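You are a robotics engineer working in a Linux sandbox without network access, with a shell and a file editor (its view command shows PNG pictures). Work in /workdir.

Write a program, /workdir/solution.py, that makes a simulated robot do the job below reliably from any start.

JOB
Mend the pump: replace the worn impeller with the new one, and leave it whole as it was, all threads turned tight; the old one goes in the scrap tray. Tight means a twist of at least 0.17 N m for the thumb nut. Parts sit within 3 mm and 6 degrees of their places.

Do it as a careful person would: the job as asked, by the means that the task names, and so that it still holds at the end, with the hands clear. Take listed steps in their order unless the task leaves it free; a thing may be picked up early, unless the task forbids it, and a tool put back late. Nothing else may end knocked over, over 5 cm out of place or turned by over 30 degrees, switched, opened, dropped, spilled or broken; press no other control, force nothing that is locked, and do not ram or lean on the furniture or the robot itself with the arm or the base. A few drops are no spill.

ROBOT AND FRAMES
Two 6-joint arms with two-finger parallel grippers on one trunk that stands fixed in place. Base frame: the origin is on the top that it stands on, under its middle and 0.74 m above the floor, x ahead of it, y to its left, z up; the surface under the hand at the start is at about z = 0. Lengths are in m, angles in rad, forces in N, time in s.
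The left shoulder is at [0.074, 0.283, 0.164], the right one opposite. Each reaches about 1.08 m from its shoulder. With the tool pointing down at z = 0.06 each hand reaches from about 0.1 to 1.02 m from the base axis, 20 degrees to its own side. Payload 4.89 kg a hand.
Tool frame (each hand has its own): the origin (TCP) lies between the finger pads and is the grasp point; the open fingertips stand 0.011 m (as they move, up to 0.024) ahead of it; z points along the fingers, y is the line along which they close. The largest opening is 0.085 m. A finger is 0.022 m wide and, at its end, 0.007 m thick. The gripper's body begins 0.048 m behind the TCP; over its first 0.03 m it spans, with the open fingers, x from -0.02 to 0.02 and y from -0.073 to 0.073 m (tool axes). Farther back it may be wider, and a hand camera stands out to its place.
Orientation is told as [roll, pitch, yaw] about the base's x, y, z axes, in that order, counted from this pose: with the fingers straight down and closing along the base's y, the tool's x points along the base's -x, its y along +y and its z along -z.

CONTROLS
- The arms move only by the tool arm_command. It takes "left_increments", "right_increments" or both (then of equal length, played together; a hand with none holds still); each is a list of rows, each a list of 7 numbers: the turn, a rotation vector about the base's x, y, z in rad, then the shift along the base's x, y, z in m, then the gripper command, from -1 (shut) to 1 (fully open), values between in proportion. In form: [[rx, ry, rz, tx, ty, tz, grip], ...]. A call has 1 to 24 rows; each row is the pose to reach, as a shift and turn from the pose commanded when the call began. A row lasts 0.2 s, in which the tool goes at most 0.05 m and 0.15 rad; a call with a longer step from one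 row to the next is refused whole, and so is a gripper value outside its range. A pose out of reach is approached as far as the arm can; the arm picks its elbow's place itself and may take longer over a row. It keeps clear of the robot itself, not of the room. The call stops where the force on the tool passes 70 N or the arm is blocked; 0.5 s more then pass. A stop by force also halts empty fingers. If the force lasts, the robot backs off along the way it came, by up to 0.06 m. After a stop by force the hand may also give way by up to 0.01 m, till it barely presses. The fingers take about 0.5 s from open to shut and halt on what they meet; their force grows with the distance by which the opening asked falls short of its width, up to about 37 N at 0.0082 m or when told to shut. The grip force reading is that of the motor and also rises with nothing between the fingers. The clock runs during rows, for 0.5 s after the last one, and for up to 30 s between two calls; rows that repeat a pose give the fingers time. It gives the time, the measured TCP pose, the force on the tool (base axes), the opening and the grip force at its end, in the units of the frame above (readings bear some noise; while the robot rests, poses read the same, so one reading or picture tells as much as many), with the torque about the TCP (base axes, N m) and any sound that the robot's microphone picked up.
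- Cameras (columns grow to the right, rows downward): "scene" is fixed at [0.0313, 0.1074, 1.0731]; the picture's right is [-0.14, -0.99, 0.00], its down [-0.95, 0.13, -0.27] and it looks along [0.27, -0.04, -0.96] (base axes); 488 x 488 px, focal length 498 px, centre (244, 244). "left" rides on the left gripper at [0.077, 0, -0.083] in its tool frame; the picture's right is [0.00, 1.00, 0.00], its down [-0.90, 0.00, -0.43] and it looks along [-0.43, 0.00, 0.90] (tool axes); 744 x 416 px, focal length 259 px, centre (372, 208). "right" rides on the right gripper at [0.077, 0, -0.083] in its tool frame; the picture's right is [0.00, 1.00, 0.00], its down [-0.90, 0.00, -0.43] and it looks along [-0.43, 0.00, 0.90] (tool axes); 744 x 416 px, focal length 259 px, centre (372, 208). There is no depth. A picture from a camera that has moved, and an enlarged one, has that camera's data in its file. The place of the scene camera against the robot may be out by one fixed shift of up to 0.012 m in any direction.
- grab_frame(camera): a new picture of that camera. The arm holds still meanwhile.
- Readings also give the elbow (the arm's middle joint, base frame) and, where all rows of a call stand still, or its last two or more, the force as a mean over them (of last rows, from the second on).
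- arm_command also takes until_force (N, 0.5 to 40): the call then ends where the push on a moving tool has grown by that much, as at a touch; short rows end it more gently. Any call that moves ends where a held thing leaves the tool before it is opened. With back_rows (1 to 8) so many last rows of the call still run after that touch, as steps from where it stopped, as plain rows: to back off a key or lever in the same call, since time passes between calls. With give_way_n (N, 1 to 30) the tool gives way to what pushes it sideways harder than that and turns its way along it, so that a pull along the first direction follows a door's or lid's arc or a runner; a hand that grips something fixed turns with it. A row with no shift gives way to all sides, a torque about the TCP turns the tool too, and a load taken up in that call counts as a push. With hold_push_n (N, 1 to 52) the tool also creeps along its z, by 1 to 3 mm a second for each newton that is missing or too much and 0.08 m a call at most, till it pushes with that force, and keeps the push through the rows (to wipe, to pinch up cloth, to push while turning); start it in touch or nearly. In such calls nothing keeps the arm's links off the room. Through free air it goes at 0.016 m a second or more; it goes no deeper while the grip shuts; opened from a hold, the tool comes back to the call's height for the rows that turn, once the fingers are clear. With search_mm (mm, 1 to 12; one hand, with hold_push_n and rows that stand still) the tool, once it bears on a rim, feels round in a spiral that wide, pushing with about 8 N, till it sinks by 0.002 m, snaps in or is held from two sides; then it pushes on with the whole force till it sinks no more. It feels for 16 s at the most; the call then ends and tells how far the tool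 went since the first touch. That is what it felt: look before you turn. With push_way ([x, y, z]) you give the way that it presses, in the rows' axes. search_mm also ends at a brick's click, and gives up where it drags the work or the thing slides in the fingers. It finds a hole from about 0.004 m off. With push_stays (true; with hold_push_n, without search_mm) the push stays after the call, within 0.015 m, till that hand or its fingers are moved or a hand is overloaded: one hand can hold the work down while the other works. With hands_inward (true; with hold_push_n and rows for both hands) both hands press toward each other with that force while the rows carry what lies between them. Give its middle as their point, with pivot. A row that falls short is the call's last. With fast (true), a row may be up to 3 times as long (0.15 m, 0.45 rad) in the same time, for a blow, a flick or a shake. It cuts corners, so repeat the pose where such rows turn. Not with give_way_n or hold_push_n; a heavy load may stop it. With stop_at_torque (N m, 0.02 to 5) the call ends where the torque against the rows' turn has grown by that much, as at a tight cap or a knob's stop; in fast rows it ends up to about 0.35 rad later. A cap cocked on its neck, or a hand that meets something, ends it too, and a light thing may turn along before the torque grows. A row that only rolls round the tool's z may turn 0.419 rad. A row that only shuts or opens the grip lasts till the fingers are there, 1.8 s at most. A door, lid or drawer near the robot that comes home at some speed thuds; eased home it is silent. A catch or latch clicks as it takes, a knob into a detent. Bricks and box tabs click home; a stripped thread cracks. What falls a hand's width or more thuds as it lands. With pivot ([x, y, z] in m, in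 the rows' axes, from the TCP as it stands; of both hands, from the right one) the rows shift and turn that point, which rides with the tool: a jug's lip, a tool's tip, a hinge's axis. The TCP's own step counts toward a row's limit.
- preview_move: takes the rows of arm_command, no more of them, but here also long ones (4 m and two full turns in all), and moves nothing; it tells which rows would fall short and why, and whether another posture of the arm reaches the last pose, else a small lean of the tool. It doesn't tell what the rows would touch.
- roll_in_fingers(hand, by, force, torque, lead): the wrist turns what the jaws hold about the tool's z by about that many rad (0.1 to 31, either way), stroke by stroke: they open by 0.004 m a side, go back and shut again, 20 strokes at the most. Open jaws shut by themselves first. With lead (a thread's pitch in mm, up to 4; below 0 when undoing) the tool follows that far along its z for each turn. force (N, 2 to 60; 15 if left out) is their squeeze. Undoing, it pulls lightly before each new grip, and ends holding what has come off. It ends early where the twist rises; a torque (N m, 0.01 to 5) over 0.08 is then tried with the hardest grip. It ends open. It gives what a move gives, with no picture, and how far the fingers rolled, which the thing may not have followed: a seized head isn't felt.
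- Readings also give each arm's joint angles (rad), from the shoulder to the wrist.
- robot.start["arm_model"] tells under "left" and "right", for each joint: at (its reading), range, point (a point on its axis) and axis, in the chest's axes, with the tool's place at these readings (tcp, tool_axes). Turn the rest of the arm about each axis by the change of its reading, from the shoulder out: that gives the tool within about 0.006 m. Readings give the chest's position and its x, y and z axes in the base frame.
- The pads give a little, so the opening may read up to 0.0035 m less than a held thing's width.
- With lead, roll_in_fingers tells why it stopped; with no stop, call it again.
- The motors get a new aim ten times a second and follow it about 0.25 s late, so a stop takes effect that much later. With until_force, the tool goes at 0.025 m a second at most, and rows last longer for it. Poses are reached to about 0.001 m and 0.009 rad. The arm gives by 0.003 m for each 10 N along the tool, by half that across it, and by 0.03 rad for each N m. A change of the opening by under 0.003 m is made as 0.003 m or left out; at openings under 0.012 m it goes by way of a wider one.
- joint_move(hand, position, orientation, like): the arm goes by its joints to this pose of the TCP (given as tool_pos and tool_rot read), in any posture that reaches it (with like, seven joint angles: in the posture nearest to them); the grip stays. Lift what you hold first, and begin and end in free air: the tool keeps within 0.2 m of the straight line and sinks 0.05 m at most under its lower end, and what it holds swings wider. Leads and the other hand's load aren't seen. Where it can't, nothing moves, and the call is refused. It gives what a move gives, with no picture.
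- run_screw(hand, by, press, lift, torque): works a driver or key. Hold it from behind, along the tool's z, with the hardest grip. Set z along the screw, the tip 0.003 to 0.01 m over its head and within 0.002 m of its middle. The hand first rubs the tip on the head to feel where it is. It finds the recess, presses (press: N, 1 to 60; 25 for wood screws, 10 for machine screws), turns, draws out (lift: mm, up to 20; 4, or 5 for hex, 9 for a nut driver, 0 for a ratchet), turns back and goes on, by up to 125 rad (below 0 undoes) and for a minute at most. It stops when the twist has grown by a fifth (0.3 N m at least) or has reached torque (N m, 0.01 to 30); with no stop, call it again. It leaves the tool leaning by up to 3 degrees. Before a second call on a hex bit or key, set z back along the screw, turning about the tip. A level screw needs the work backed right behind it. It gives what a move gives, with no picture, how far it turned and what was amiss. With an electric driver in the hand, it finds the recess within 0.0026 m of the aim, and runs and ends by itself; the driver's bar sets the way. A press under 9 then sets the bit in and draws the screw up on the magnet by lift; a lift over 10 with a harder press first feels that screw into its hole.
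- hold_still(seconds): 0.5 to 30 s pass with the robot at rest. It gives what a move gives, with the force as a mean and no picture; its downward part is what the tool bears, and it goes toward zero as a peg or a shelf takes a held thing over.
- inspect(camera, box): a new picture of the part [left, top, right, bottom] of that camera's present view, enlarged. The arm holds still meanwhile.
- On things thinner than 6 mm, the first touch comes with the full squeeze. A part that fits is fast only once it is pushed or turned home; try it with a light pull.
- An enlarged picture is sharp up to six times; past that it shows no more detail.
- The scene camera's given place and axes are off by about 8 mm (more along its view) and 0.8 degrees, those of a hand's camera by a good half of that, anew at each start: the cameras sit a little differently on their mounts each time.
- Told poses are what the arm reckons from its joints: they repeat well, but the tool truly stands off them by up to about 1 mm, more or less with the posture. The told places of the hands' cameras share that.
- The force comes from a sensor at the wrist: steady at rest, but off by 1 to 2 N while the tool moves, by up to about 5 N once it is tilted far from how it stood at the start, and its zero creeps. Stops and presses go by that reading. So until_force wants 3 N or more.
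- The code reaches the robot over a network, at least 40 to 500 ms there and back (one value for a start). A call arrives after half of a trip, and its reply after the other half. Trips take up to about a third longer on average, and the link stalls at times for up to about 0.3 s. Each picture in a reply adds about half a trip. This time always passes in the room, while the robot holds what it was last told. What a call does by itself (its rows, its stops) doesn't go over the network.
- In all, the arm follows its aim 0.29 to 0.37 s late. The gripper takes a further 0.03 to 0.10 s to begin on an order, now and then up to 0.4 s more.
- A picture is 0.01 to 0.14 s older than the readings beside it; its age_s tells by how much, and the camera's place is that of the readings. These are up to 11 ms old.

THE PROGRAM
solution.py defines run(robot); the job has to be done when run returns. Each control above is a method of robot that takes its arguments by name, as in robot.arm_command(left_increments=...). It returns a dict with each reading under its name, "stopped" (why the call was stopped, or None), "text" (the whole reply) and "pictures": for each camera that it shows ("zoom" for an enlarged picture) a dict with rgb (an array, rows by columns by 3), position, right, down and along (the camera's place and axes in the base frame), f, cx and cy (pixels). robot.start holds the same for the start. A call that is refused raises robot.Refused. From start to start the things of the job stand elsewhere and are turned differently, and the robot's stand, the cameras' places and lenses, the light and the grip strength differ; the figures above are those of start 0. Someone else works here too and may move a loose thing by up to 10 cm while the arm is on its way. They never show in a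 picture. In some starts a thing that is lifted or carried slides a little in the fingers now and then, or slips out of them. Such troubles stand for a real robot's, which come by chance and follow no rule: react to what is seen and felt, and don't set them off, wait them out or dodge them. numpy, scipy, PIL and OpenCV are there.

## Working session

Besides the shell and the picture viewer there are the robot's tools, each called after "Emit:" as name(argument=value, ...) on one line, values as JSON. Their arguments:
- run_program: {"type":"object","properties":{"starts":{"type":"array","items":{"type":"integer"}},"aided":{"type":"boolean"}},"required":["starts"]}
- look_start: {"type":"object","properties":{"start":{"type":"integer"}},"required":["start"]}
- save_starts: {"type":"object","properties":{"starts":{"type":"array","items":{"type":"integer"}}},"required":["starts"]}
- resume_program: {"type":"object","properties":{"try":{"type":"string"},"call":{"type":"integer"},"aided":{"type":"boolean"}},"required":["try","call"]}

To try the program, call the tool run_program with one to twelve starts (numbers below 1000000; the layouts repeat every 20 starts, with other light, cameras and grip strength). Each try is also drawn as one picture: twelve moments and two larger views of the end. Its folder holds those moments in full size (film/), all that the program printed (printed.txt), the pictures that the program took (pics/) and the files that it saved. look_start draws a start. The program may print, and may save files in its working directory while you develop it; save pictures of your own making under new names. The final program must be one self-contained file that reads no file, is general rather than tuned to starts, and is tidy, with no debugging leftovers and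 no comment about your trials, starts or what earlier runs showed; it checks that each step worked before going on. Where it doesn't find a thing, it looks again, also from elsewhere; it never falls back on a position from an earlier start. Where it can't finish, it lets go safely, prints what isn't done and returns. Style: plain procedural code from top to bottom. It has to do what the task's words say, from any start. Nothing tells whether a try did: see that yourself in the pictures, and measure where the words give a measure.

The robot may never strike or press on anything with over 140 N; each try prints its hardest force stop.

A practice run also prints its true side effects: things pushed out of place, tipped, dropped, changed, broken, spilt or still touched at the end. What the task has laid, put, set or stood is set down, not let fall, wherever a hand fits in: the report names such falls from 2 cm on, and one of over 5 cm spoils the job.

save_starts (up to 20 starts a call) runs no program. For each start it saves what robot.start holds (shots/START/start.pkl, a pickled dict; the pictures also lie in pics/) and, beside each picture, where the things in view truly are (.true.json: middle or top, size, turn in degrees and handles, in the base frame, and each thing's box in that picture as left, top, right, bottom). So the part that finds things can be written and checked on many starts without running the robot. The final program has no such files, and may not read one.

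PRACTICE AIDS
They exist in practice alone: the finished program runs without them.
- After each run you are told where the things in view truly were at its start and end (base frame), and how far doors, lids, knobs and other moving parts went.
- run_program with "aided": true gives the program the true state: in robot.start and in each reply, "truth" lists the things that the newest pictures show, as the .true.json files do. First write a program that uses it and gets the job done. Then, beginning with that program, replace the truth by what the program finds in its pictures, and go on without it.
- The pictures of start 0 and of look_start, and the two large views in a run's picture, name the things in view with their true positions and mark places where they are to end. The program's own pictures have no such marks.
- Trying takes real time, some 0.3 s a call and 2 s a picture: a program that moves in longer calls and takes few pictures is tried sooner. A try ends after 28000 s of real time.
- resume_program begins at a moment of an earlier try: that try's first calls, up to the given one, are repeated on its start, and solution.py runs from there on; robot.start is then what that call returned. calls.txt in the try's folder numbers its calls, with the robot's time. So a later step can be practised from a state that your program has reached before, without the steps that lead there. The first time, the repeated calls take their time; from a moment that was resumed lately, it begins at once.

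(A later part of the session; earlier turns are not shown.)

```bash
cd /workdir; ls; ls dev runs | head -100; wc -l dev/p*.py; nproc; free -g
```

```text
dev
pics
runs
shots
solution.py
start0
dev:
aid.py
base.py
build.py
e1.py
e2.py
e3.py
e4.py
e5.py
e6.py
eA.py
eB.py
eC.py
eD.py
eE.py
eF.py
eG.py
eH.py
ed.py
ex.py
mont.py
motion.py
off.py
p1_motion.py
p2_vision.py
p3_parts.py
p4_handling.py
p5_job.py
p9_dev.py
t1.py
t10.py
t11.py
t12.py
t13.py
t2.py
t3.py
t4.py
t5.py
t6.py
t7.py
t8.py
t9.py

runs:
002_start0
003_start0
004_start0
005_start0
006_start0
007_start0
008_start1
008_start11
008_start2
008_start3
008_start7
008_start9
009_start0
010_start10
010_start15
011_start15
011_start8
011_start9
012_start10
012_start15
012_start2
012_start5
012_start9
013_start11
013_start12
013_start4
013_start5
013_start6
013_start9
014_start12
014_start16
014_start3
014_start4
014_start5
014_start6
014_start8
014_start9
015_start6
016_start6
017_start20
017_start21
017_start22
017_start23
017_start24
017_start25
017_start26
017_start27
017_start28
017_start29
018_start30
018_start31
018_start32
018_start33
018_start34
018_start35
018_start36
  284 dev/p1_motion.py
  189 dev/p2_vision.py
  151 dev/p3_parts.py
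  303 dev/p4_handling.py
  393 dev/p5_job.py
   97 dev/p9_dev.py
 1417 total
2
               total        used        free      shared  buff/cache   available
Mem:               3           0           3           0           0           3
Swap:              0           0           0
```

```bash
cd /workdir/dev; cat p1_motion.py p2_vision.py
```

```text
"""Mend the pump: strip it down, swap the impeller and build it up again."""
from types import SimpleNamespace

import cv2
import numpy as np
from scipy import ndimage, optimize
from scipy.spatial.distance import cdist
from scipy.spatial.transform import Rotation

SIDE = {"left": 1, "right": -1}
OTHER = {"left": "right", "right": "left"}
UP = np.array([0.0, 0.0, 1.0])
STILL = np.zeros(3)
FINGERS_DOWN = Rotation.from_rotvec([0.0, np.pi, 0.0])
TRAVEL_Z = 0.38
TWIST_LIMIT = 2.8

state = SimpleNamespace()


class Trouble(Exception):
    """A step did not work."""


# ---------------------------------------------------------------- poses
# A pose is (point, yaw, lean): the tool points down, turned by yaw, and is then tipped by the rotation
# vector lean. Its twist is its yaw counted from where the last wrist joint is centred.

def wrap(angle, period=2 * np.pi):
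    return (angle + period / 2) % period - period / 2


def heading(angle):
    return np.array([np.cos(angle), np.sin(angle)])


def bearing(vector):
    return np.arctan2(vector[1], vector[0])


def distance(a, b):
    return np.hypot(a[0] - b[0], a[1] - b[1])


def at(xy, z):
    return np.array([xy[0], xy[1], z])


def upright(xy, z, yaw):
    return at(xy, z), yaw, STILL


def attitude(yaw, lean):
    return Rotation.from_rotvec(lean) * Rotation.from_rotvec(UP * yaw) * FINGERS_DOWN


def lean_towards(direction):
    """The rotation vector that tips the vertical onto direction."""
    axis = np.cross(UP, direction)
    return axis * np.arctan2(np.linalg.norm(axis), direction[2]) / max(np.linalg.norm(axis), 1e-9)


def yaw_and_lean(rotation):
    lean = lean_towards(rotation.apply(-UP))
    return bearing((Rotation.from_rotvec(-lean) * rotation).apply([-1.0, 0.0, 0.0])), lean


def arm_base(hand):
    return np.array([0.06, 0.42 * SIDE[hand]])


def neutral_yaw(hand, point):
    reach = point[:2] - arm_base(hand)
    return bearing(reach) + SIDE[hand] * np.arcsin(min(1.0, 0.1333 / np.linalg.norm(reach)))


def nearest_yaw(hand, point, yaw, period=2 * np.pi):
    """The equivalent of yaw that twists the wrist least."""
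    return neutral_yaw(hand, point) + np.clip(wrap(yaw - neutral_yaw(hand, point), period), -TWIST_LIMIT, TWIST_LIMIT)


def reading(hand, name):
    return state.reply[hand + "_" + name]


def position(hand):
    return np.array(reading(hand, "tool_pos"))


def orientation(hand):
    return Rotation.from_euler("xyz", reading(hand, "tool_rot")) * FINGERS_DOWN


def pose_of(hand):
    yaw, lean = yaw_and_lean(orientation(hand))
    joints = reading(hand, "joint angles")
    rough = SIDE[hand] * (joints[6] - joints[0])
    return position(hand), rough + wrap(yaw - rough), lean


def tool_yaw(hand):
    return pose_of(hand)[1]


def twist(hand):
    return tool_yaw(hand) - neutral_yaw(hand, position(hand))


def upward_force(hand):
    return reading(hand, "wrist_force")[2]


def turning_torque(hand):
    return reading(hand, "torque")[2]


# ---------------------------------------------------------------- moves

def rows(hand, steps):
    return {hand + "_increments": [[*map(float, turn), *map(float, by), state.grip[hand]] for turn, by in steps]}


def send(hand, steps, **options):
    """Play (turn, shift) steps, counted from the pose last commanded; tell why the arm stopped, if it did."""
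    state.reply = state.robot.arm_command(**rows(hand, steps), **options)
    return state.reply["stopped"]


def steps_to(hand, poses):
    steps = []
    for point, yaw, lean in poses:
        turn = (attitude(yaw, lean) * orientation(hand).inv()).as_rotvec()
        if abs(yaw - tool_yaw(hand) - turn[2]) > np.pi:
            turn *= 1 - 2 * np.pi / np.linalg.norm(turn)
        steps.append((turn, point - position(hand)))
    return steps


def arc(hand, start, end, count=None):
    """Poses from start to end along an arc round the arm's base; rows apart unless a count is given."""
    first, last = [np.array([distance(point, arm_base(hand)), bearing(point[:2] - arm_base(hand)), point[2], yaw, *lean])
                   for point, yaw, lean in (start, end)]
    change = last - first
    length = np.linalg.norm(change[:3] * [1, max(first[0], last[0]), 1])
    count = count or int(max(length / 0.045, np.linalg.norm(change[3:]) / 0.13)) + 1
    return [(at(arm_base(hand) + way[0] * heading(way[1]), way[2]), way[3], way[4:])
            for way in np.linspace(first, last, count + 1)[1:]]


def move(hand, pose):
    """Go to a pose through free air."""
    if np.linalg.norm(position(hand) - pose[0]) < 0.002 and abs(pose[1] - tool_yaw(hand)) > 0.3:
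        roll(hand, pose[1] - tool_yaw(hand))
    for _ in range(6):
        poses = arc(hand, pose_of(hand), pose)
        stopped = send(hand, steps_to(hand, poses[:24]))
        if stopped:
            raise Trouble(stopped)
        if len(poses) <= 24:
            break
    if np.linalg.norm(position(hand) - pose[0]) > 0.012 or abs(tool_yaw(hand) - pose[1]) > 0.1:
        raise Trouble("the %s hand fell short of %s" % (hand, np.round(pose[0], 3)))


def settle(hand, pose):
    """Go to a pose and take out what error is left."""
    for _ in range(4):
        move(hand, pose)
        if distance(position(hand), pose[0]) < 0.00025:
            break


def shift(hand, by, step=0.02, **options):
    count = int(np.clip(np.ceil(np.linalg.norm(by) / step), 1, 24))
    return send(hand, [(STILL, by * k / count) for k in range(1, count + 1)], **options)


def roll(hand, angle, rise=0.0, step=0.4, **options):
    count = int(np.clip(np.ceil(abs(angle) / step), 1, 24))
    return send(hand, [(UP * angle * k / count, UP * rise * k / count) for k in range(1, count + 1)], **options)


def feel_to(hand, point, force=4.0):
    """Creep to a point till something is felt; tell how far short the hand ended."""
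    way = point - position(hand)
    shift(hand, way, step=0.003, until_force=force)
    return (point - position(hand)) @ way / np.linalg.norm(way)


def touch_down(hand, lowest, force=4.0):
    """Sink till something is felt, to lowest at the most; give the height reached."""
    feel_to(hand, at(position(hand), lowest), force)
    return position(hand)[2]


def jaws(hand, width):
    state.grip[hand] = float(np.clip(width / 0.0425 - 1, -1, 1))
    send(hand, [(STILL, STILL)])
    return reading(hand, "opening")


def rise(hand, z=TRAVEL_Z):
    if position(hand)[2] < z - 0.01:
        move(hand, upright(position(hand), z, tool_yaw(hand)))


def travel(hand, xy, yaw, z=TRAVEL_Z):
    rise(hand, z)
    move(hand, upright(xy, z, yaw))


def rest(hand):
    corner = np.array([0.45, 0.52 * SIDE[hand]])
    if distance(position(hand), corner) > 0.02 or position(hand)[2] < 0.48:
        rise(hand)
        move(hand, upright(corner, 0.5, neutral_yaw(hand, corner)))


# ---------------------------------------------------------------- keeping clear
# Arms and obstacles are both modelled as balls: rows of (x, y, z, radius).

HAND_BALLS = np.array([[0, 0.03, -0.055, 0.03], [0, -0.03, -0.055, 0.03],
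                       [0.08, 0.012, -0.095, 0.035], [0.08, -0.012, -0.095, 0.035]])


def rod(start, end, radius, count=12):
    return np.linspace([*start, radius], [*end, radius], count)


def arm_balls(hand, pose):
    """The arm from the shoulder to the hand camera."""
    point, turn = pose[0], attitude(*pose[1:])
    along = turn.apply(UP)
    wrist = point - 0.242 * along
    swing = neutral_yaw(hand, wrist)
    ahead, inward = at(heading(swing), 0.0), at(heading(swing - SIDE[hand] * np.pi / 2), 0.0)
    link = np.cross(inward, along) * SIDE[hand]
    bend = wrist - 0.0997 * link / np.linalg.norm(link)
    shoulder, knuckle = at(arm_base(hand), 0.164), bend - 0.1333 * inward
    span = np.linalg.norm(knuckle - shoulder)
    raised = np.arctan2(knuckle[2] - shoulder[2], (knuckle - shoulder) @ ahead)
    raised += np.arccos(min(1.0, (0.425 ** 2 + span ** 2 - 0.3922 ** 2) / (2 * 0.425 * span)))
    elbow = shoulder + 0.425 * (ahead * np.cos(raised) + UP * np.sin(raised))
    return np.vstack([rod(shoulder + 0.137 * inward, elbow + 0.137 * inward, 0.055), rod(elbow, knuckle, 0.045),
                      rod(knuckle, bend, 0.045, 4), rod(bend, wrist, 0.045, 4), rod(wrist, point - 0.09 * along, 0.045, 5),
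                      np.c_[point + turn.apply(HAND_BALLS[:, :3]), HAND_BALLS[:, 3]]])


def gap(balls, others):
    return (cdist(balls[:, :3], others[:, :3]) - balls[:, 3:] - others[:, 3]).min()


def obstacles(pump=True):
    """The leaflet, the trunk, the strainer where it is put aside, and the pump."""
    balls = []
    for foot in (0, 4):
        for k in np.linspace(0, 1, 14):
            balls.append(rod(*(state.leaflet[foot:foot + 2] * (1 - k) + state.leaflet[2:4] * k), 0.006, 18))
    balls.append(rod(UP * 0.02, UP * 0.5, 0.04))
    balls += [rod(at(part.xy, 0.02), at(part.xy, 0.03), 0.06, 2) for part in state.aside if part.name == "strainer"]
    if pump:
        balls.append(rod(at(state.pump.xy, 0.03), at(state.pump.xy, 0.125), 0.06, 4))
    return np.vstack(balls)


def room(hand, pose, pump=True):
    """How far the arm at a pose is from the nearest obstacle."""
    return gap(arm_balls(hand, pose), obstacles(pump))


def can_go(hand, *poses):
    """Whether the arm can get through these poses one after another without meeting the robot itself."""
    path = [pose_of(hand)]
    for pose in poses:
        path += arc(hand, path[-1], pose, min(6, 24 // len(poses)))
    return "would fall short" not in state.robot.preview_move(**rows(hand, steps_to(hand, path[1:])))["text"]


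def can_reach(hand, pose):
    """Whether the arm can travel to above a pose and come down onto it."""
    return can_go(hand, upright(position(hand), max(position(hand)[2], TRAVEL_Z), tool_yaw(hand)),
                  upright(pose[0], TRAVEL_Z, pose[1]), pose)


# ---------------------------------------------------------------- pictures

MAT_COLOUR = np.array([110.0, 142.0, 127.0])
# Ranges of hue (degrees), saturation and value, after balancing on the mat.
TINTS = {"mat": ((125, 180), (0.12, 0.6), (0.08, 9)), "white": ((0, 360), (-1, 0.13), (0.6, 9)),
         "grey": ((0, 360), (-1, 0.12), (0.42, 9)), "black": ((0, 360), (-1, 0.3), (0, 0.42)),
         "blue": ((195, 222), (0.27, 2), (0.3, 9)), "red": ((342, 368), (0.33, 2), (0.15, 9)),
         "orange": ((8, 33), (0.3, 2), (0.15, 9)), "brass": ((37, 62), (0.3, 2), (0.25, 9))}


def mount_of(camera, picture):
    """Where a camera sits on its hand; for the scene camera, in the room."""
    turn = Rotation.from_matrix(np.array([picture["right"], picture["down"], picture["along"]]).T)
    if camera not in SIDE:
        return np.array(picture["position"]), turn
    back = orientation(camera).inv()
    return back.apply(picture["position"] - position(camera)), back * turn


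def bare_view(camera, picture):
    return SimpleNamespace(camera=camera, poses={hand: pose_of(hand) for hand in SIDE}, focal=picture["f"],
                           middle=np.array([picture["cx"], picture["cy"]]) - 0.5)


def make_view(camera, picture):
    """A picture balanced on the mat's colour, with the poses of the hands."""
    view, image = bare_view(camera, picture), picture["rgb"].astype(np.float32)
    hue, saturation, value = cv2.split(cv2.cvtColor(image / 255, cv2.COLOR_RGB2HSV))
    mat = (hue > 115) & (hue < 182) & (saturation > 0.1) & (value > 0.15)
    if mat.mean() > 0.1:
        state.gain[camera] = (MAT_COLOUR / np.median(image[mat], axis=0)).astype(np.float32)
    view.hsv = cv2.cvtColor(cv2.GaussianBlur(image * state.gain[camera], (0, 0), 0.6) / 255, cv2.COLOR_RGB2HSV)
    return view


def photo(camera):
    return make_view(camera, state.robot.grab_frame(camera=camera)["pictures"][camera])


def close_up(hand, point, half):
    """An enlarged picture of what lies within half of a point."""
    lens = state.robot.start["pictures"][hand]
    pixels = project(bare_view(hand, lens), sheet(point, point[2], half, half).reshape(-1, 3))
    size = np.array(lens["rgb"].shape[1::-1])
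    low = np.clip(pixels.min(axis=0), 0, size - 70)
    box = np.r_[low, np.clip(pixels.max(axis=0), low + 70, size)].astype(int).tolist()
    return make_view(hand, state.robot.inspect(camera=hand, box=box)["pictures"]["zoom"])


def camera_pose(view, mount=None):
    offset, turn = mount or state.mount[view.camera]
    if view.camera not in SIDE:
        return offset, turn
    point, yaw, lean = view.poses[view.camera]
    return point + attitude(yaw, lean).apply(offset), attitude(yaw, lean) * turn


def project(view, points, mount=None):
    place, turn = camera_pose(view, mount)
    local = (points - place) @ turn.as_matrix()
    return view.middle + view.focal * local[..., :2] / np.maximum(local[..., 2:], 1e-3)


def layer(view, name):
    """A picture's brightness ("light", as a logarithm), or where it shows one of the tints."""
    if name == "light":
        return np.log(view.hsv[..., 2] + 0.05)
    low, high = np.array(TINTS[name]).T
    inside = np.all((view.hsv - low) % 360 < high - low, axis=2).astype(np.float32)
    return inside * (1 - layer(view, "mat")) if name == "black" else inside


def sample(view, values, points, outside=None):
    """The values of a layer at a sheet of points in the room."""
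    outside = float(values.mean()) if outside is None else outside
    return cv2.remap(values, project(view, points).astype(np.float32), None, cv2.INTER_LINEAR, borderValue=outside)


def sheet(centre, z, half, cell):
    """A level square of points; its first index runs along x, its second along y."""
    steps = np.arange(-round(half / cell), round(half / cell) + 1) * cell
    x, y = np.meshgrid(centre[0] + steps, centre[1] + steps, indexing="ij")
    return np.dstack([x, y, np.full_like(x, z)])


def ring_mean(values, inner, outer, cell):
    """For each cell, the mean of the values between two radii round it."""
    steps = np.arange(-int(outer / cell) - 1, int(outer / cell) + 2)
    radius = np.hypot(*np.meshgrid(steps, steps))
    ring = np.clip(outer / cell - radius + 0.5, 0, 1) - (np.clip(inner / cell - radius + 0.5, 0, 1) if inner else 0)
    return cv2.filter2D(values, -1, (ring / ring.sum()).astype(np.float32))


def peak(scores):
    return np.unravel_index(np.argmax(scores), scores.shape)


def outline(view, corners, shrink=1):
    """The pixels that a convex body covers."""
    mask = np.zeros(np.array(view.hsv.shape[:2]) // shrink, np.uint8)
    pixels = np.clip(project(view, corners) / shrink, -2000, 2000)
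    return cv2.fillConvexPoly(mask, cv2.convexHull((pixels * 16).astype(np.int32)), 1, shift=4)


# ---------------------------------------------------------------- the table

TABLE_CELL = 0.005
# The leaflet is a tent card; its corners as (towards the reader, along the fold, up).
TENT = np.array([(u, v, z) for u, z in ((0.0965, 0.0), (-0.06, 0.265), (-0.0965, 0.0)) for v in (-0.21, 0.21)])


def table_sheet(z):
    return sheet((0.3, 0.0), z, 0.9, TABLE_CELL)


def hidden_by_robot(view):
    """The pixels that show the arms or the dark fingers."""
    mask = (view.hsv[..., 2] < 0.22).astype(np.uint8)
    place, turn = camera_pose(view)
    for hand, pose in view.poses.items():
        for ball in arm_balls(hand, pose)[:24 if hand == view.camera else None]:
            if (ball[:3] - place) @ turn.apply(UP) > 0.1:
                mask |= outline(view, ball[:3] + 1.15 * ball[3] * np.vstack([np.eye(3), -np.eye(3)]))
    return mask > 0


def seen_share(views, colour, z):
    """For each table cell, the share of the views that show that colour at that height over it."""
    shares = [sample(view, np.where(view.hidden, np.float32("nan"), layer(view, colour)), table_sheet(z), np.nan)
              for view in views]
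    return (np.nansum(shares, axis=0) / (np.isfinite(shares).sum(axis=0) + 0.5)).astype(np.float32)


def find_mat(views):
    """The table cells within the mat's border."""
    labels, _ = ndimage.label(ndimage.binary_opening(seen_share(views, "mat", 0.0) > 0.3, iterations=3))
    mat = ((labels > 0) & (np.bincount(labels.ravel())[labels] * TABLE_CELL ** 2 > 0.04)).astype(np.uint8)
    if not mat.any():
        raise Trouble("the mat was not found")
    return cv2.fillConvexPoly(mat, cv2.convexHull(cv2.findNonZero(mat)), 1) > 0


def find_leaflet(views, mat):
    """Fit the tent card's outline to the white paper in all views; give its corners."""
    papers = [(1.5 * layer(view, "white") - 1.5 * layer(view, "mat") - 0.5) * ~view.hidden for view in views]
    small = [cv2.resize(paper, np.array(paper.shape[::-1]) // 4, interpolation=cv2.INTER_AREA) for paper in papers]

    def corners(guess):
        return Rotation.from_rotvec(UP * guess[2]).apply(TENT) + at(guess, 0.0)

    def misfit(guess):
        return -sum(float((outline(view, corners(guess), 4) * paper).sum()) for view, paper in zip(views, small))

    level = table_sheet(0.1)
    votes = sum(sample(view, paper, level, 0.0) for view, paper in zip(views, papers))
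    middle = level[peak(np.where(mat, ndimage.gaussian_filter(votes, 0.05 / TABLE_CELL), -np.inf))]
    guesses = [at(xy, yaw) for xy in sheet(middle, 0.0, 0.12, 0.06).reshape(-1, 3) for yaw in np.arange(16) * np.pi / 8]
    fits = [minimise(misfit, guess, [0.03, 0.03, 0.2]) for guess in sorted(guesses, key=misfit)[:6]]
    return corners(min(fits, key=misfit))


def minimise(cost, guess, steps):
    simplex = guess + np.vstack([np.zeros(len(steps)), np.diag(steps)])
    options = {"initial_simplex": simplex, "xatol": min(steps) / 30, "fatol": np.inf}
    return optimize.minimize(cost, guess, method="Nelder-Mead", options=options).x


def find_patch(views, mat, colour, z, radius):
    """Where on the mat the views agree on a lone patch of that colour at that height, or None."""
    votes = seen_share(views, colour, z)
    scores = ring_mean(votes, 0, radius, TABLE_CELL) - 2 * ring_mean(votes, 1.6 * radius, 2.4 * radius, TABLE_CELL)
    scores *= ndimage.binary_erosion(mat, iterations=6)
    state.score = scores.max(); state.scores=scores #DEV
    return table_sheet(z)[peak(scores)][:2] if scores.max() > 0.15 else None


def read_table(views):
    """Find the leaflet and the bare mat; give where the pump, the tray and the new impeller are."""
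    for view in views:
        view.hidden = hidden_by_robot(view)
    mat = find_mat(views)
    state.leaflet = find_leaflet(views, mat)
    state.bare = mat & ndimage.binary_closing(seen_share(views, "mat", 0.0) > 0.5)
    pump = find_patch(views, mat, "blue", 0.188, 0.05)
    for view in views:
        view.hidden |= outline(view, state.leaflet) > 0
    return pump, find_patch(views, mat, "red", 0.01, 0.06), find_patch(views, mat, "orange", 0.018, 0.02)
```

```bash
cd /workdir/dev; cat p3_parts.py
```

```text
# ---------------------------------------------------------------- parts seen from close by

# A pattern is the least score that counts and its rings: (layer, inner radius, outer radius, weight).
STRAINER_RIM = (0.4, [("blue", 0.044, 0.048, 0.25), ("blue", 0.044, 0.052, 0.25), ("blue", 0.044, 0.056, 0.25),
                      ("blue", 0.044, 0.06, 0.25), ("blue", 0.06, 0.075, -1)])
FLANGE = (0.4, [("grey", 0.046, 0.053, 1), ("grey", 0.056, 0.061, -1)])
GASKET = (0.15, [("light", 0.0254, 0.0262, -1), ("light", 0.0244, 0.0251, 0.5), ("light", 0.0266, 0.0273, 0.5)])
POST = (0.05, [("light", 0.0052, 0.0066, 1), ("light", 0.0074, 0.0088, -1)])
STUD = (0.55, [("black", 0, 0.002, -0.5), ("black", 0, 0.0028, -0.5), ("black", 0.003, 0.0055, 1)])
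NUT_FACE = (1.0, [("brass", 0.004, 0.0105, 1), ("brass", 0.016, 0.022, -1),
                  ("light", 0.0032, 0.006, 0.5), ("light", 0, 0.0026, -0.5)])
COVER_PLATE = (0.45, [("black", 0, 0.027, 1), ("black", 0.047, 0.056, -1)])
IMPELLER_DISC = (0.5, [("orange", 0, 0.022, 1), ("orange", 0.027, 0.035, -1)])
HUB_FACE = (0.7, [("orange", 0.0035, 0.012, 0.7), ("light", 0.003, 0.0055, 0.7), ("light", 0, 0.0023, -0.7)])
TRAY = (0.5, [("red", 0, 0.075, 1)])
BARE_MAT = (0.93, [("mat", 0, 0.055, 1)])

# Heights on the pump, and how far the studs stand from its axis.
SPOUT_Z, FLANGE_Z, GASKET_Z, COVER_Z, STUD_Z, NUT_TOP, RIM_Z = 0.099, 0.129, 0.150, 0.152, 0.16, 0.180, 0.185
STUD_RADIUS = 0.036


def locate(view, pattern, guess, reach, others=()):
    """The middle of a round thing that lies at the height of guess and within reach of it, or None."""
    least, rings = pattern
    layers = {name: layer(view, name) for name, *_ in rings}
    coarse = max(0.0004, reach / 130)
    for cell, half in ((coarse, reach), (0.0002, 2 * coarse)):
        points = sheet(guess, guess[2], half, cell)
        scores = np.zeros(points.shape[:2])
        for name, inner, outer, weight in rings:
            edge = int(outer / cell) + 2
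            values = sample(view, layers[name], sheet(guess, guess[2], (len(points) // 2 + edge) * cell, cell))
            scores += weight * ring_mean(values, inner, outer, cell)[edge:-edge, edge:-edge]
        if guess[2] < 0.1 and reach > 0.05:
            scores -= 9 * sample(view, outline(view, state.leaflet).astype(np.float32), points, 1.0)
        for other in others:
            scores -= 9 * (np.linalg.norm(points[..., :2] - other, axis=2) < 0.025)
        guess = points[peak(scores)]
    note("locate", pattern, scores.max(), guess) #DEV
    return guess if scores.max() > least else None


# Each reader takes a view and a guess; it gives a thing's middle and the heading of its axis, or None.

def round_reader(pattern, reach):
    def read(view, guess):
        middle = locate(view, pattern, guess, reach)
        return None if middle is None else (middle, 0.0)
    return read


def read_nuts(view, guess):
    """The point midway between the two nuts on the pump."""
    first = locate(view, NUT_FACE, guess, STUD_RADIUS + 0.012)
    second = None if first is None else locate(view, NUT_FACE, 2 * guess - first, 0.025, [first[:2]])
    if second is None or abs(distance(first, second) - 2 * STUD_RADIUS) > 0.009:
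        return None
    return (first + second) / 2, bearing(first - second)


def read_chamber(view, guess):
    """The gasket of the open pump, and the posts under the studs, which are found by their glittering threads."""
    middle = locate(view, GASKET, guess, 0.008)
    if middle is None:
        return None
    light = layer(view, "light")
    glitter = np.abs(light - cv2.GaussianBlur(light, (0, 0), view.focal / 250))
    angles = np.linspace(0, 2 * np.pi, 1440, endpoint=False)
    points = np.linspace(0.004, 0.014, 20)[:, None, None] * UP + middle + STUD_RADIUS * np.c_[heading(angles).T, 0 * angles]
    scores = ndimage.gaussian_filter1d(sample(view, glitter, points).mean(axis=0), 12, mode="wrap")
    arm = STUD_RADIUS * at(heading(angles[np.argmax(scores[:720] * scores[720:])]), 0.0)
    first, second = locate(view, POST, middle + arm, 0.004), locate(view, POST, middle - arm, 0.004)
    if first is None or second is None or distance((first + second) / 2, middle) > 0.002:
        return None
    return middle, bearing(first - second)


def cover_edge(grown):
    """Points round the cover's plate, whose outline is stretched over three circles."""
    angles = np.linspace(0, 2 * np.pi, 180, endpoint=False)
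    support = np.maximum(0.028, STUD_RADIUS * np.abs(np.cos(angles)) + 0.009) + grown
    radii = (support / np.maximum(np.cos(angles[:, None] - angles), 1e-6)).min(axis=1)
    return radii * np.exp(1j * angles)


def read_cover(view, guess):
    """The cover's plate, from the step to black round its edge."""
    cell, half = 0.0003, 0.066
    black = cv2.GaussianBlur(sample(view, layer(view, "black"), sheet(guess, guess[2], half, cell)), (0, 0), 3)
    edges = np.array([cover_edge(-0.001), cover_edge(0.001)])

    def misfit(fit):
        points = (edges * np.exp(1j * fit[2]) + complex(fit[0] + half, fit[1] + half)) / cell
        inside, outside = ndimage.map_coordinates(black, [points.real, points.imag], order=1, mode="nearest")
        return (outside - inside).mean()

    guesses = [at(xy, yaw) for xy in sheet((0, 0), 0.0, 0.014, 0.002).reshape(-1, 3) for yaw in np.arange(30) * np.pi / 30]
    fit = minimise(misfit, min(guesses, key=misfit), [0.001, 0.001, 0.03])
    note("cover", -misfit(fit), guess + at(fit, 0.0), np.degrees(fit[2])) #DEV
    return (guess + at(fit, 0.0), fit[2]) if misfit(fit) < -0.25 else None


def locate_spout(views, centre):
    """The heading of the pale stub that sticks out of the pump's side, or None."""
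    angles = np.linspace(-np.pi, np.pi, 720, endpoint=False)
    radii = np.linspace(0.060, 0.065, 6)[:, None]
    points = np.dstack([centre[0] + radii * np.cos(angles), centre[1] + radii * np.sin(angles),
                        np.full((len(radii), len(angles)), SPOUT_Z)])
    total, weight = 0.0, 0.3
    for view in views:
        pale = sample(view, layer(view, "grey"), points).mean(axis=0)
        stub = ndimage.uniform_filter1d(pale, 29, mode="wrap")
        stub -= np.maximum(np.roll(stub, 29), np.roll(stub, -29)) / 2 + (np.roll(stub, 29) + np.roll(stub, -29)) / 4
        in_sight = np.clip(((camera_pose(view)[0][:2] - centre[:2]) @ heading(angles) - 0.01) / 0.03, 0, 1)
        total, weight = total + stub * in_sight, weight + in_sight
    scores = ndimage.gaussian_filter1d(total / weight, 3, mode="wrap")
    note("spout", scores.max(), np.degrees(angles[np.argmax(scores)])) #DEV
    return angles[np.argmax(scores)] if scores.max() > 0.3 else None


def crossing(views, points):
    """Where the lines of sight from the views through these points meet; upright lines keep the points' height."""
    matrix, target = 0.02 * np.diag(UP), 0.02 * UP * points[0]
    for view, point in zip(views, points):
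        ray = point - camera_pose(view)[0]
        across = np.eye(3) - np.outer(ray, ray) / (ray @ ray)
        matrix, target = matrix + across, target + across @ point
    return np.linalg.solve(matrix, target)


def fit_mount(hand, sightings, marks):
    """Correct a hand camera's mount so that all sightings (view, index of the mark, pixel) agree."""
    offset, turn = state.mount[hand]

    def mount(x):
        return offset + x[:3], turn * Rotation.from_rotvec(x[3:6])

    def moved(x):
        return [mark + at(by, 0.0) for mark, by in zip(marks, x[6:].reshape(-1, 2))]

    def errors(x):
        misses = [(project(view, moved(x)[k], mount(x)) - pixel) * 250 / view.focal for view, k, pixel in sightings]
        return np.concatenate([*misses, x[:3] * 40, x[3:6] * 10])

    fit = optimize.least_squares(errors, np.zeros(6 + 2 * len(marks)), loss="soft_l1", f_scale=0.3, x_scale=0.01)
    state.mount[hand] = mount(fit.x)
    note("mount", hand, len(sightings), np.median(np.abs(fit.fun[:-6])), np.abs(fit.fun[:-6]).max(), fit.x[:6] * 1000) #DEV
    return moved(fit.x)
```

```bash
cd /workdir/dev; cat p4_handling.py
```

```text
# ---------------------------------------------------------------- looking for things
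# A part's heights count from its foot: face is the level that is looked for, hold that of the TCP when it is
# gripped, and seat that of the foot on the pump. Its heading is the pump's while it sits there.

def make_part(name, pattern, read, size, face, hold, width, seat):
    return SimpleNamespace(**locals(), xy=None, foot=seat, heading=0.0, in_hand=0.0)


def survey():
    """Look over the table, from more places if need be, till the pump, the tray and the new impeller are found."""
    for hand in SIDE:
        rise(hand, 0.5)
    for hand in sorted(SIDE, key=lambda hand: -position(hand)[1] * SIDE[hand]):
        rest(hand)
    views = []
    for x, y in ((0.42, 0.2), (0.62, 0.1), (0.25, 0.2)):
        for hand in SIDE:
            spot = np.array([x, y * SIDE[hand]])
            for turn in (-2.1, 0.0, 2.1):
                pose = upright(spot, 0.52, neutral_yaw(hand, spot) + turn)
                if can_go(hand, pose):
                    move(hand, pose)
                    views.append(photo(hand))
            rest(hand)
        views.append(photo("scene"))
        places = read_table(views)
        if all(place is not None for place in places):
            return places
    raise Trouble("the pump, the tray or the new impeller was not found")


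def stand_off(hand):
    """How far the hand keeps beside what it looks at, to see past its load."""
    return 0.0 if state.load[hand] is None else 0.09


def find(hand, guess, yaw, pattern, size, reach=0.13, others=()):
    """Look from high above for a thing that may have been moved, from other sides too; give its xy, or None."""
    rest(OTHER[hand])
    for turn in (0.0, 2.1, -2.1, 1.05, -1.05):
        look = nearest_yaw(hand, guess, yaw + turn)
        pose = upright(guess[:2] + stand_off(hand) * heading(look), TRAVEL_Z, look)
        if can_reach(hand, pose):
            travel(hand, pose[0], look)
            for near in sorted({0.02, reach}):
                middle = locate(close_up(hand, guess, size + near), pattern, guess, near, others)
                if middle is not None and np.abs(middle - guess).max() < near - 0.002:
                    return middle[:2]
    return None


def is_free(hand, pose):
    """Whether the hand can swing from where it is to a pose without coming near anything."""
    return min(room(hand, way) for way in arc(hand, pose_of(hand), pose, 10)) > 0.005 and can_go(hand, pose)


def pinpoint(hand, guess, z, yaw, read, size):
    """Look at a thing from opposite sides; give where the lines of sight cross and its heading, or None."""
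    views, sightings = [], []
    for count, eighths in enumerate((0, 4, 2, 6, 1, 5, 3, 7)):
        look = nearest_yaw(hand, guess, yaw + eighths * np.pi / 4)
        pose = upright(guess[:2] + 0.8 * stand_off(hand) * heading(look), z, look)
        if is_free(hand, pose):
            move(hand, pose)
            view = close_up(hand, guess, size + 0.01)
            sighting = read(view, guess)
            if sighting is not None:
                views.append(view)
                sightings.append(sighting)
        if count % 2 and len(views) >= 2:
            points, axes = zip(*sightings)
            note("pinpoint", crossing(views, points), np.degrees(axes)) #DEV
            return crossing(views, points), np.angle(np.exp(2j * np.array(axes)).sum()) / 2
    return None


def find_pump(hand, yaw):
    pattern, z = (STRAINER_RIM, RIM_Z) if state.pump.closed else (FLANGE, FLANGE_Z)
    for _ in range(4):
        before = state.pump.xy
        found = find(hand, at(before, z), yaw, pattern, 0.075)
        if found is None:
            break
        state.pump.xy = found
        if distance(before, found) < 0.02:
            return
    raise Trouble("the pump was not found")


def measure_pump(hand, read, level, z, yaw):
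    """Find the pump, then its middle and heading exactly, by what lies on it at that level."""
    for _ in range(3):
        find_pump(hand, yaw)
        found = pinpoint(hand, at(state.pump.xy, level), z, yaw, read, 0.052)
        if found is not None and abs(found[0][2] - level) < 0.003:
            state.pump.xy = found[0][:2]
            state.pump.heading += wrap(found[1] - state.pump.heading, np.pi)
            note("pump", state.pump.xy, np.degrees(state.pump.heading)) #DEV
            return
    raise Trouble("the pump could not be measured")


def stud(side):
    return state.pump.xy + side * STUD_RADIUS * heading(state.pump.heading)


def views_from(hand, stations):
    """Pictures of the pump from stations given as (twist, step ahead, step aside, height)."""
    views = []
    for turn, ahead, aside, z in stations:
        yaw = neutral_yaw(hand, state.pump.xy) + turn
        pose = upright(state.pump.xy + ahead * heading(yaw) + aside * heading(yaw + np.pi / 2), z, yaw)
        if is_free(hand, pose):
            move(hand, pose)
            views.append(photo(hand))
    return views


def inspect_pump(hand):
    """Measure the closed pump from all round: its middle, and its heading by the spout."""
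    jaws(hand, 0.085)
    for start in (-2.36, -2.7, -2.0):
        find_pump(hand, neutral_yaw(hand, state.pump.xy) + start)
        guess = at(state.pump.xy, RIM_Z)
        views = views_from(hand, [(start + k * np.pi / 2, 0, 0, 0.26) for k in range(4)])
        points = [locate(view, STRAINER_RIM, guess, 0.025) for view in views]
        if len(points) == 4 and all(point is not None for point in points):
            middle, = fit_mount(hand, [(view, 0, project(view, point)) for view, point in zip(views, points)], [guess])
            spout = locate_spout(views, middle)
            if spout is not None:
                state.pump.xy, state.pump.heading = middle[:2], spout - np.pi / 2
                note("pump", state.pump.xy, np.degrees(state.pump.heading)) #DEV
                return
    raise Trouble("the pump's spout was not found")


def calibrate(hand):
    """Correct a hand's camera on the two nuts, whose height is known."""
    stations = [(-2.4, 0, 0, 0.28), (-1.2, -0.04, 0.03, 0.28), (0, 0, -0.04, 0.28), (1.2, 0.04, 0, 0.28),
                (2.4, 0, 0, 0.225), (0.8, 0.03, 0.03, 0.225), (-0.8, 0, 0, 0.225), (-2.4, 0.03, -0.03, 0.225)]
    jaws(hand, 0.085)
    for _ in range(3):
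        find_pump(hand, neutral_yaw(hand, state.pump.xy) + stations[0][0])
        guess, sightings, marks = at(state.pump.xy, NUT_TOP), [], []
        for view in views_from(hand, stations):
            found = read_nuts(view, guess)
            if found is not None:
                state.pump.heading += wrap(found[1] - state.pump.heading, np.pi)
                marks = [locate(view, NUT_FACE, found[0] + at(stud(side) - state.pump.xy, 0.0), 0.008) for side in (1, -1)]
                sightings += [(view, k, project(view, mark)) for k, mark in enumerate(marks) if mark is not None]
        if len(sightings) >= 10:
            first, second = fit_mount(hand, sightings, [at(stud(side), NUT_TOP) for side in (1, -1)])
            if abs(distance(first, second) - 2 * STUD_RADIUS) < 0.0015:
                state.pump.xy, state.pump.heading = (first + second)[:2] / 2, bearing(first - second)
                note("pump", state.pump.xy, np.degrees(state.pump.heading)) #DEV
                return
    raise Trouble("the nuts were not found")


# ---------------------------------------------------------------- taking and putting

def hands_by_reach(xy):
    return sorted(SIDE, key=lambda hand: abs(distance(xy, arm_base(hand)) - 0.5))


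def choose_grip(point, yaw, period):
    """A hand, and a yaw a whole number of periods from the given one, for coming down onto a point."""
    for margin in (0.025, 0.005):
        for hand in hands_by_reach(point):
            neutral = neutral_yaw(hand, point)
            turns = wrap(yaw + np.arange(0, 2 * np.pi - 0.01, period) - neutral)
            for turn in sorted(turns[np.abs(turns) <= TWIST_LIMIT], key=lambda turn: abs(abs(turn) - np.pi / 2)):
                pose = upright(point, point[2], neutral + turn)
                if room(hand, pose) > margin:
                    rest(OTHER[hand])
                    if can_reach(hand, pose):
                        return hand, pose[1]
    raise Trouble("no hand can reach %s" % np.round(point, 3))


def holds(hand, part):
    return abs(reading(hand, "opening") - part.width) < 0.003


def grip(hand, part, pose):
    """Come in along the tool's axis and shut the jaws on a part; tell whether they have it."""
    point, yaw, lean = pose
    jaws(hand, part.width + 0.013)
    settle(hand, (point - 0.03 * attitude(yaw, lean).apply(UP), yaw, lean))
    if feel_to(hand, point) > 0.003:
        return False
    settle(hand, pose)
    jaws(hand, 0.0)
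    note("grip", part.name, position(hand), reading(hand, "opening")) #DEV
    return holds(hand, part)


def lift(hand, part):
    """Draw a gripped part up gently; tell whether it came."""
    part.in_hand = part.heading - tool_yaw(hand)
    if feel_to(hand, position(hand) + 0.025 * UP, 10) > 0.004 or not holds(hand, part):
        return False
    state.load[hand] = part
    peek(hand) #DEV
    state.aside = [other for other in state.aside if other is not part]
    return True


def let_go(hand, part):
    """Open the jaws on a part that stands by itself, and draw back."""
    part.xy, part.heading = position(hand)[:2], tool_yaw(hand) + part.in_hand
    jaws(hand, part.width + 0.013)
    state.load[hand] = None
    shift(hand, -0.045 * orientation(hand).apply(UP))


def grip_pose(hand, part, yaw):
    """The pose in which to grip a part that lies on the table, or None."""
    z = part.foot + part.hold + 0.045
    found = pinpoint(hand, at(part.xy, part.foot + part.face), z, yaw, part.read, part.size)
    if found is None:
        return None
    face, axis = found
    part.xy = face[:2]
    if part.name == "cover":
        part.heading += wrap(axis - part.heading, np.pi)
        yaw = nearest_yaw(hand, face, yaw + wrap(axis - yaw, np.pi))
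    if part.name != "new impeller":
        return upright(face, part.foot + part.hold, yaw)
    disc = pinpoint(hand, at(face, face[2] - 0.02), z, tool_yaw(hand), round_reader(IMPELLER_DISC, 0.018), 0.04)
    if disc is None:
        return None
    tilt = (face - disc[0])[:2] / 0.02
    note("tilt", face, disc[0], tilt) #DEV
    if np.linalg.norm(tilt) < 0.12:
        return upright(face, face[2] + part.hold - part.face, yaw)
    axis = at(tilt, 1.0) / np.linalg.norm(at(tilt, 1.0))
    return face + (part.hold - part.face) * axis, yaw, lean_towards(axis)


def pick_up(part):
    """Find a part on the table and take it; give the hand that holds it and whether it lay level."""
    period = np.pi if part.name == "cover" else np.pi / 4
    for _ in range(6):
        before = part.xy
        hand, yaw = choose_grip(at(before, part.foot + part.hold), part.heading - part.in_hand, period)
        jaws(hand, 0.085)
        others = [other.xy for other in state.aside if other is not part]
        found = find(hand, at(before, part.foot + min(part.face, part.size)), yaw, part.pattern, part.size, others=others)
        if found is None:
            break
        part.xy = found
        pose = grip_pose(hand, part, yaw) if distance(before, found) < 0.02 else None
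        if pose is not None:
            if grip(hand, part, pose) and lift(hand, part):
                return hand, not pose[2].any()
            let_go(hand, part)
    raise Trouble("the %s could not be picked up" % part.name)


def free_spots(hand, part):
    """Places on the bare mat where a part can stand and be taken again, the best first."""
    spots = table_sheet(0.0)[::4, ::4, :2].reshape(-1, 2)
    from_pump, reach, from_other_arm, from_trunk = cdist([state.pump.xy, arm_base(hand), arm_base(OTHER[hand]), (0, 0)], spots)
    spare = [ndimage.distance_transform_edt(state.bare)[::4, ::4].ravel() * TABLE_CELL - 0.058,
             from_pump - 0.17, reach - 0.27, 0.8 - reach, from_other_arm - 0.27, from_trunk - 0.16]
    for other in state.aside + [state.tray]:
        spare.append(np.linalg.norm(spots - other.xy, axis=1) - (0.17 if "strainer" in (part.name, other.name) else 0.09))
    spare = np.min(spare, axis=0)
    cost = from_pump + 0.5 * np.abs(reach - 0.45) - 6 * np.minimum(spare, 0.035)
    return spots[spare > 0][np.argsort(cost[spare > 0])]


def set_down(hand, part, xy, yaw, floor):
    """Lower a part till it touches what lies at about the height floor, and let it go."""
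    travel(hand, xy, yaw)
    move(hand, upright(xy, floor + part.hold + 0.02, yaw))
    peek(hand) #DEV
    if touch_down(hand, floor + part.hold - 0.012) < floor + part.hold - 0.01:
        raise Trouble("the %s met no ground" % part.name)
    note("down", part.name, position(hand)) #DEV
    part.foot = floor
    let_go(hand, part)
    state.aside.append(part)


def put_aside(hand, part):
    refused = []
    for xy in free_spots(hand, part):
        if len(refused) > 8:
            break
        poses = [upright(xy, part.hold, neutral_yaw(hand, xy) + turn) for turn in np.linspace(-2.4, 2.4, 7)]
        if any(distance(xy, other) < 0.08 for other in refused) or min(room(hand, pose) for pose in poses) < 0.03:
            continue
        yaw = nearest_yaw(hand, xy, tool_yaw(hand), np.pi)
        if can_reach(hand, upright(xy, part.hold, yaw)):
            travel(hand, xy + stand_off(hand) * heading(yaw), yaw)
            if locate(photo(hand), BARE_MAT, at(xy, 0.0), 0.002) is not None:
                return set_down(hand, part, xy, yaw, 0.0)
        refused.append(xy)
    raise Trouble("there is no room for the %s" % part.name)
```

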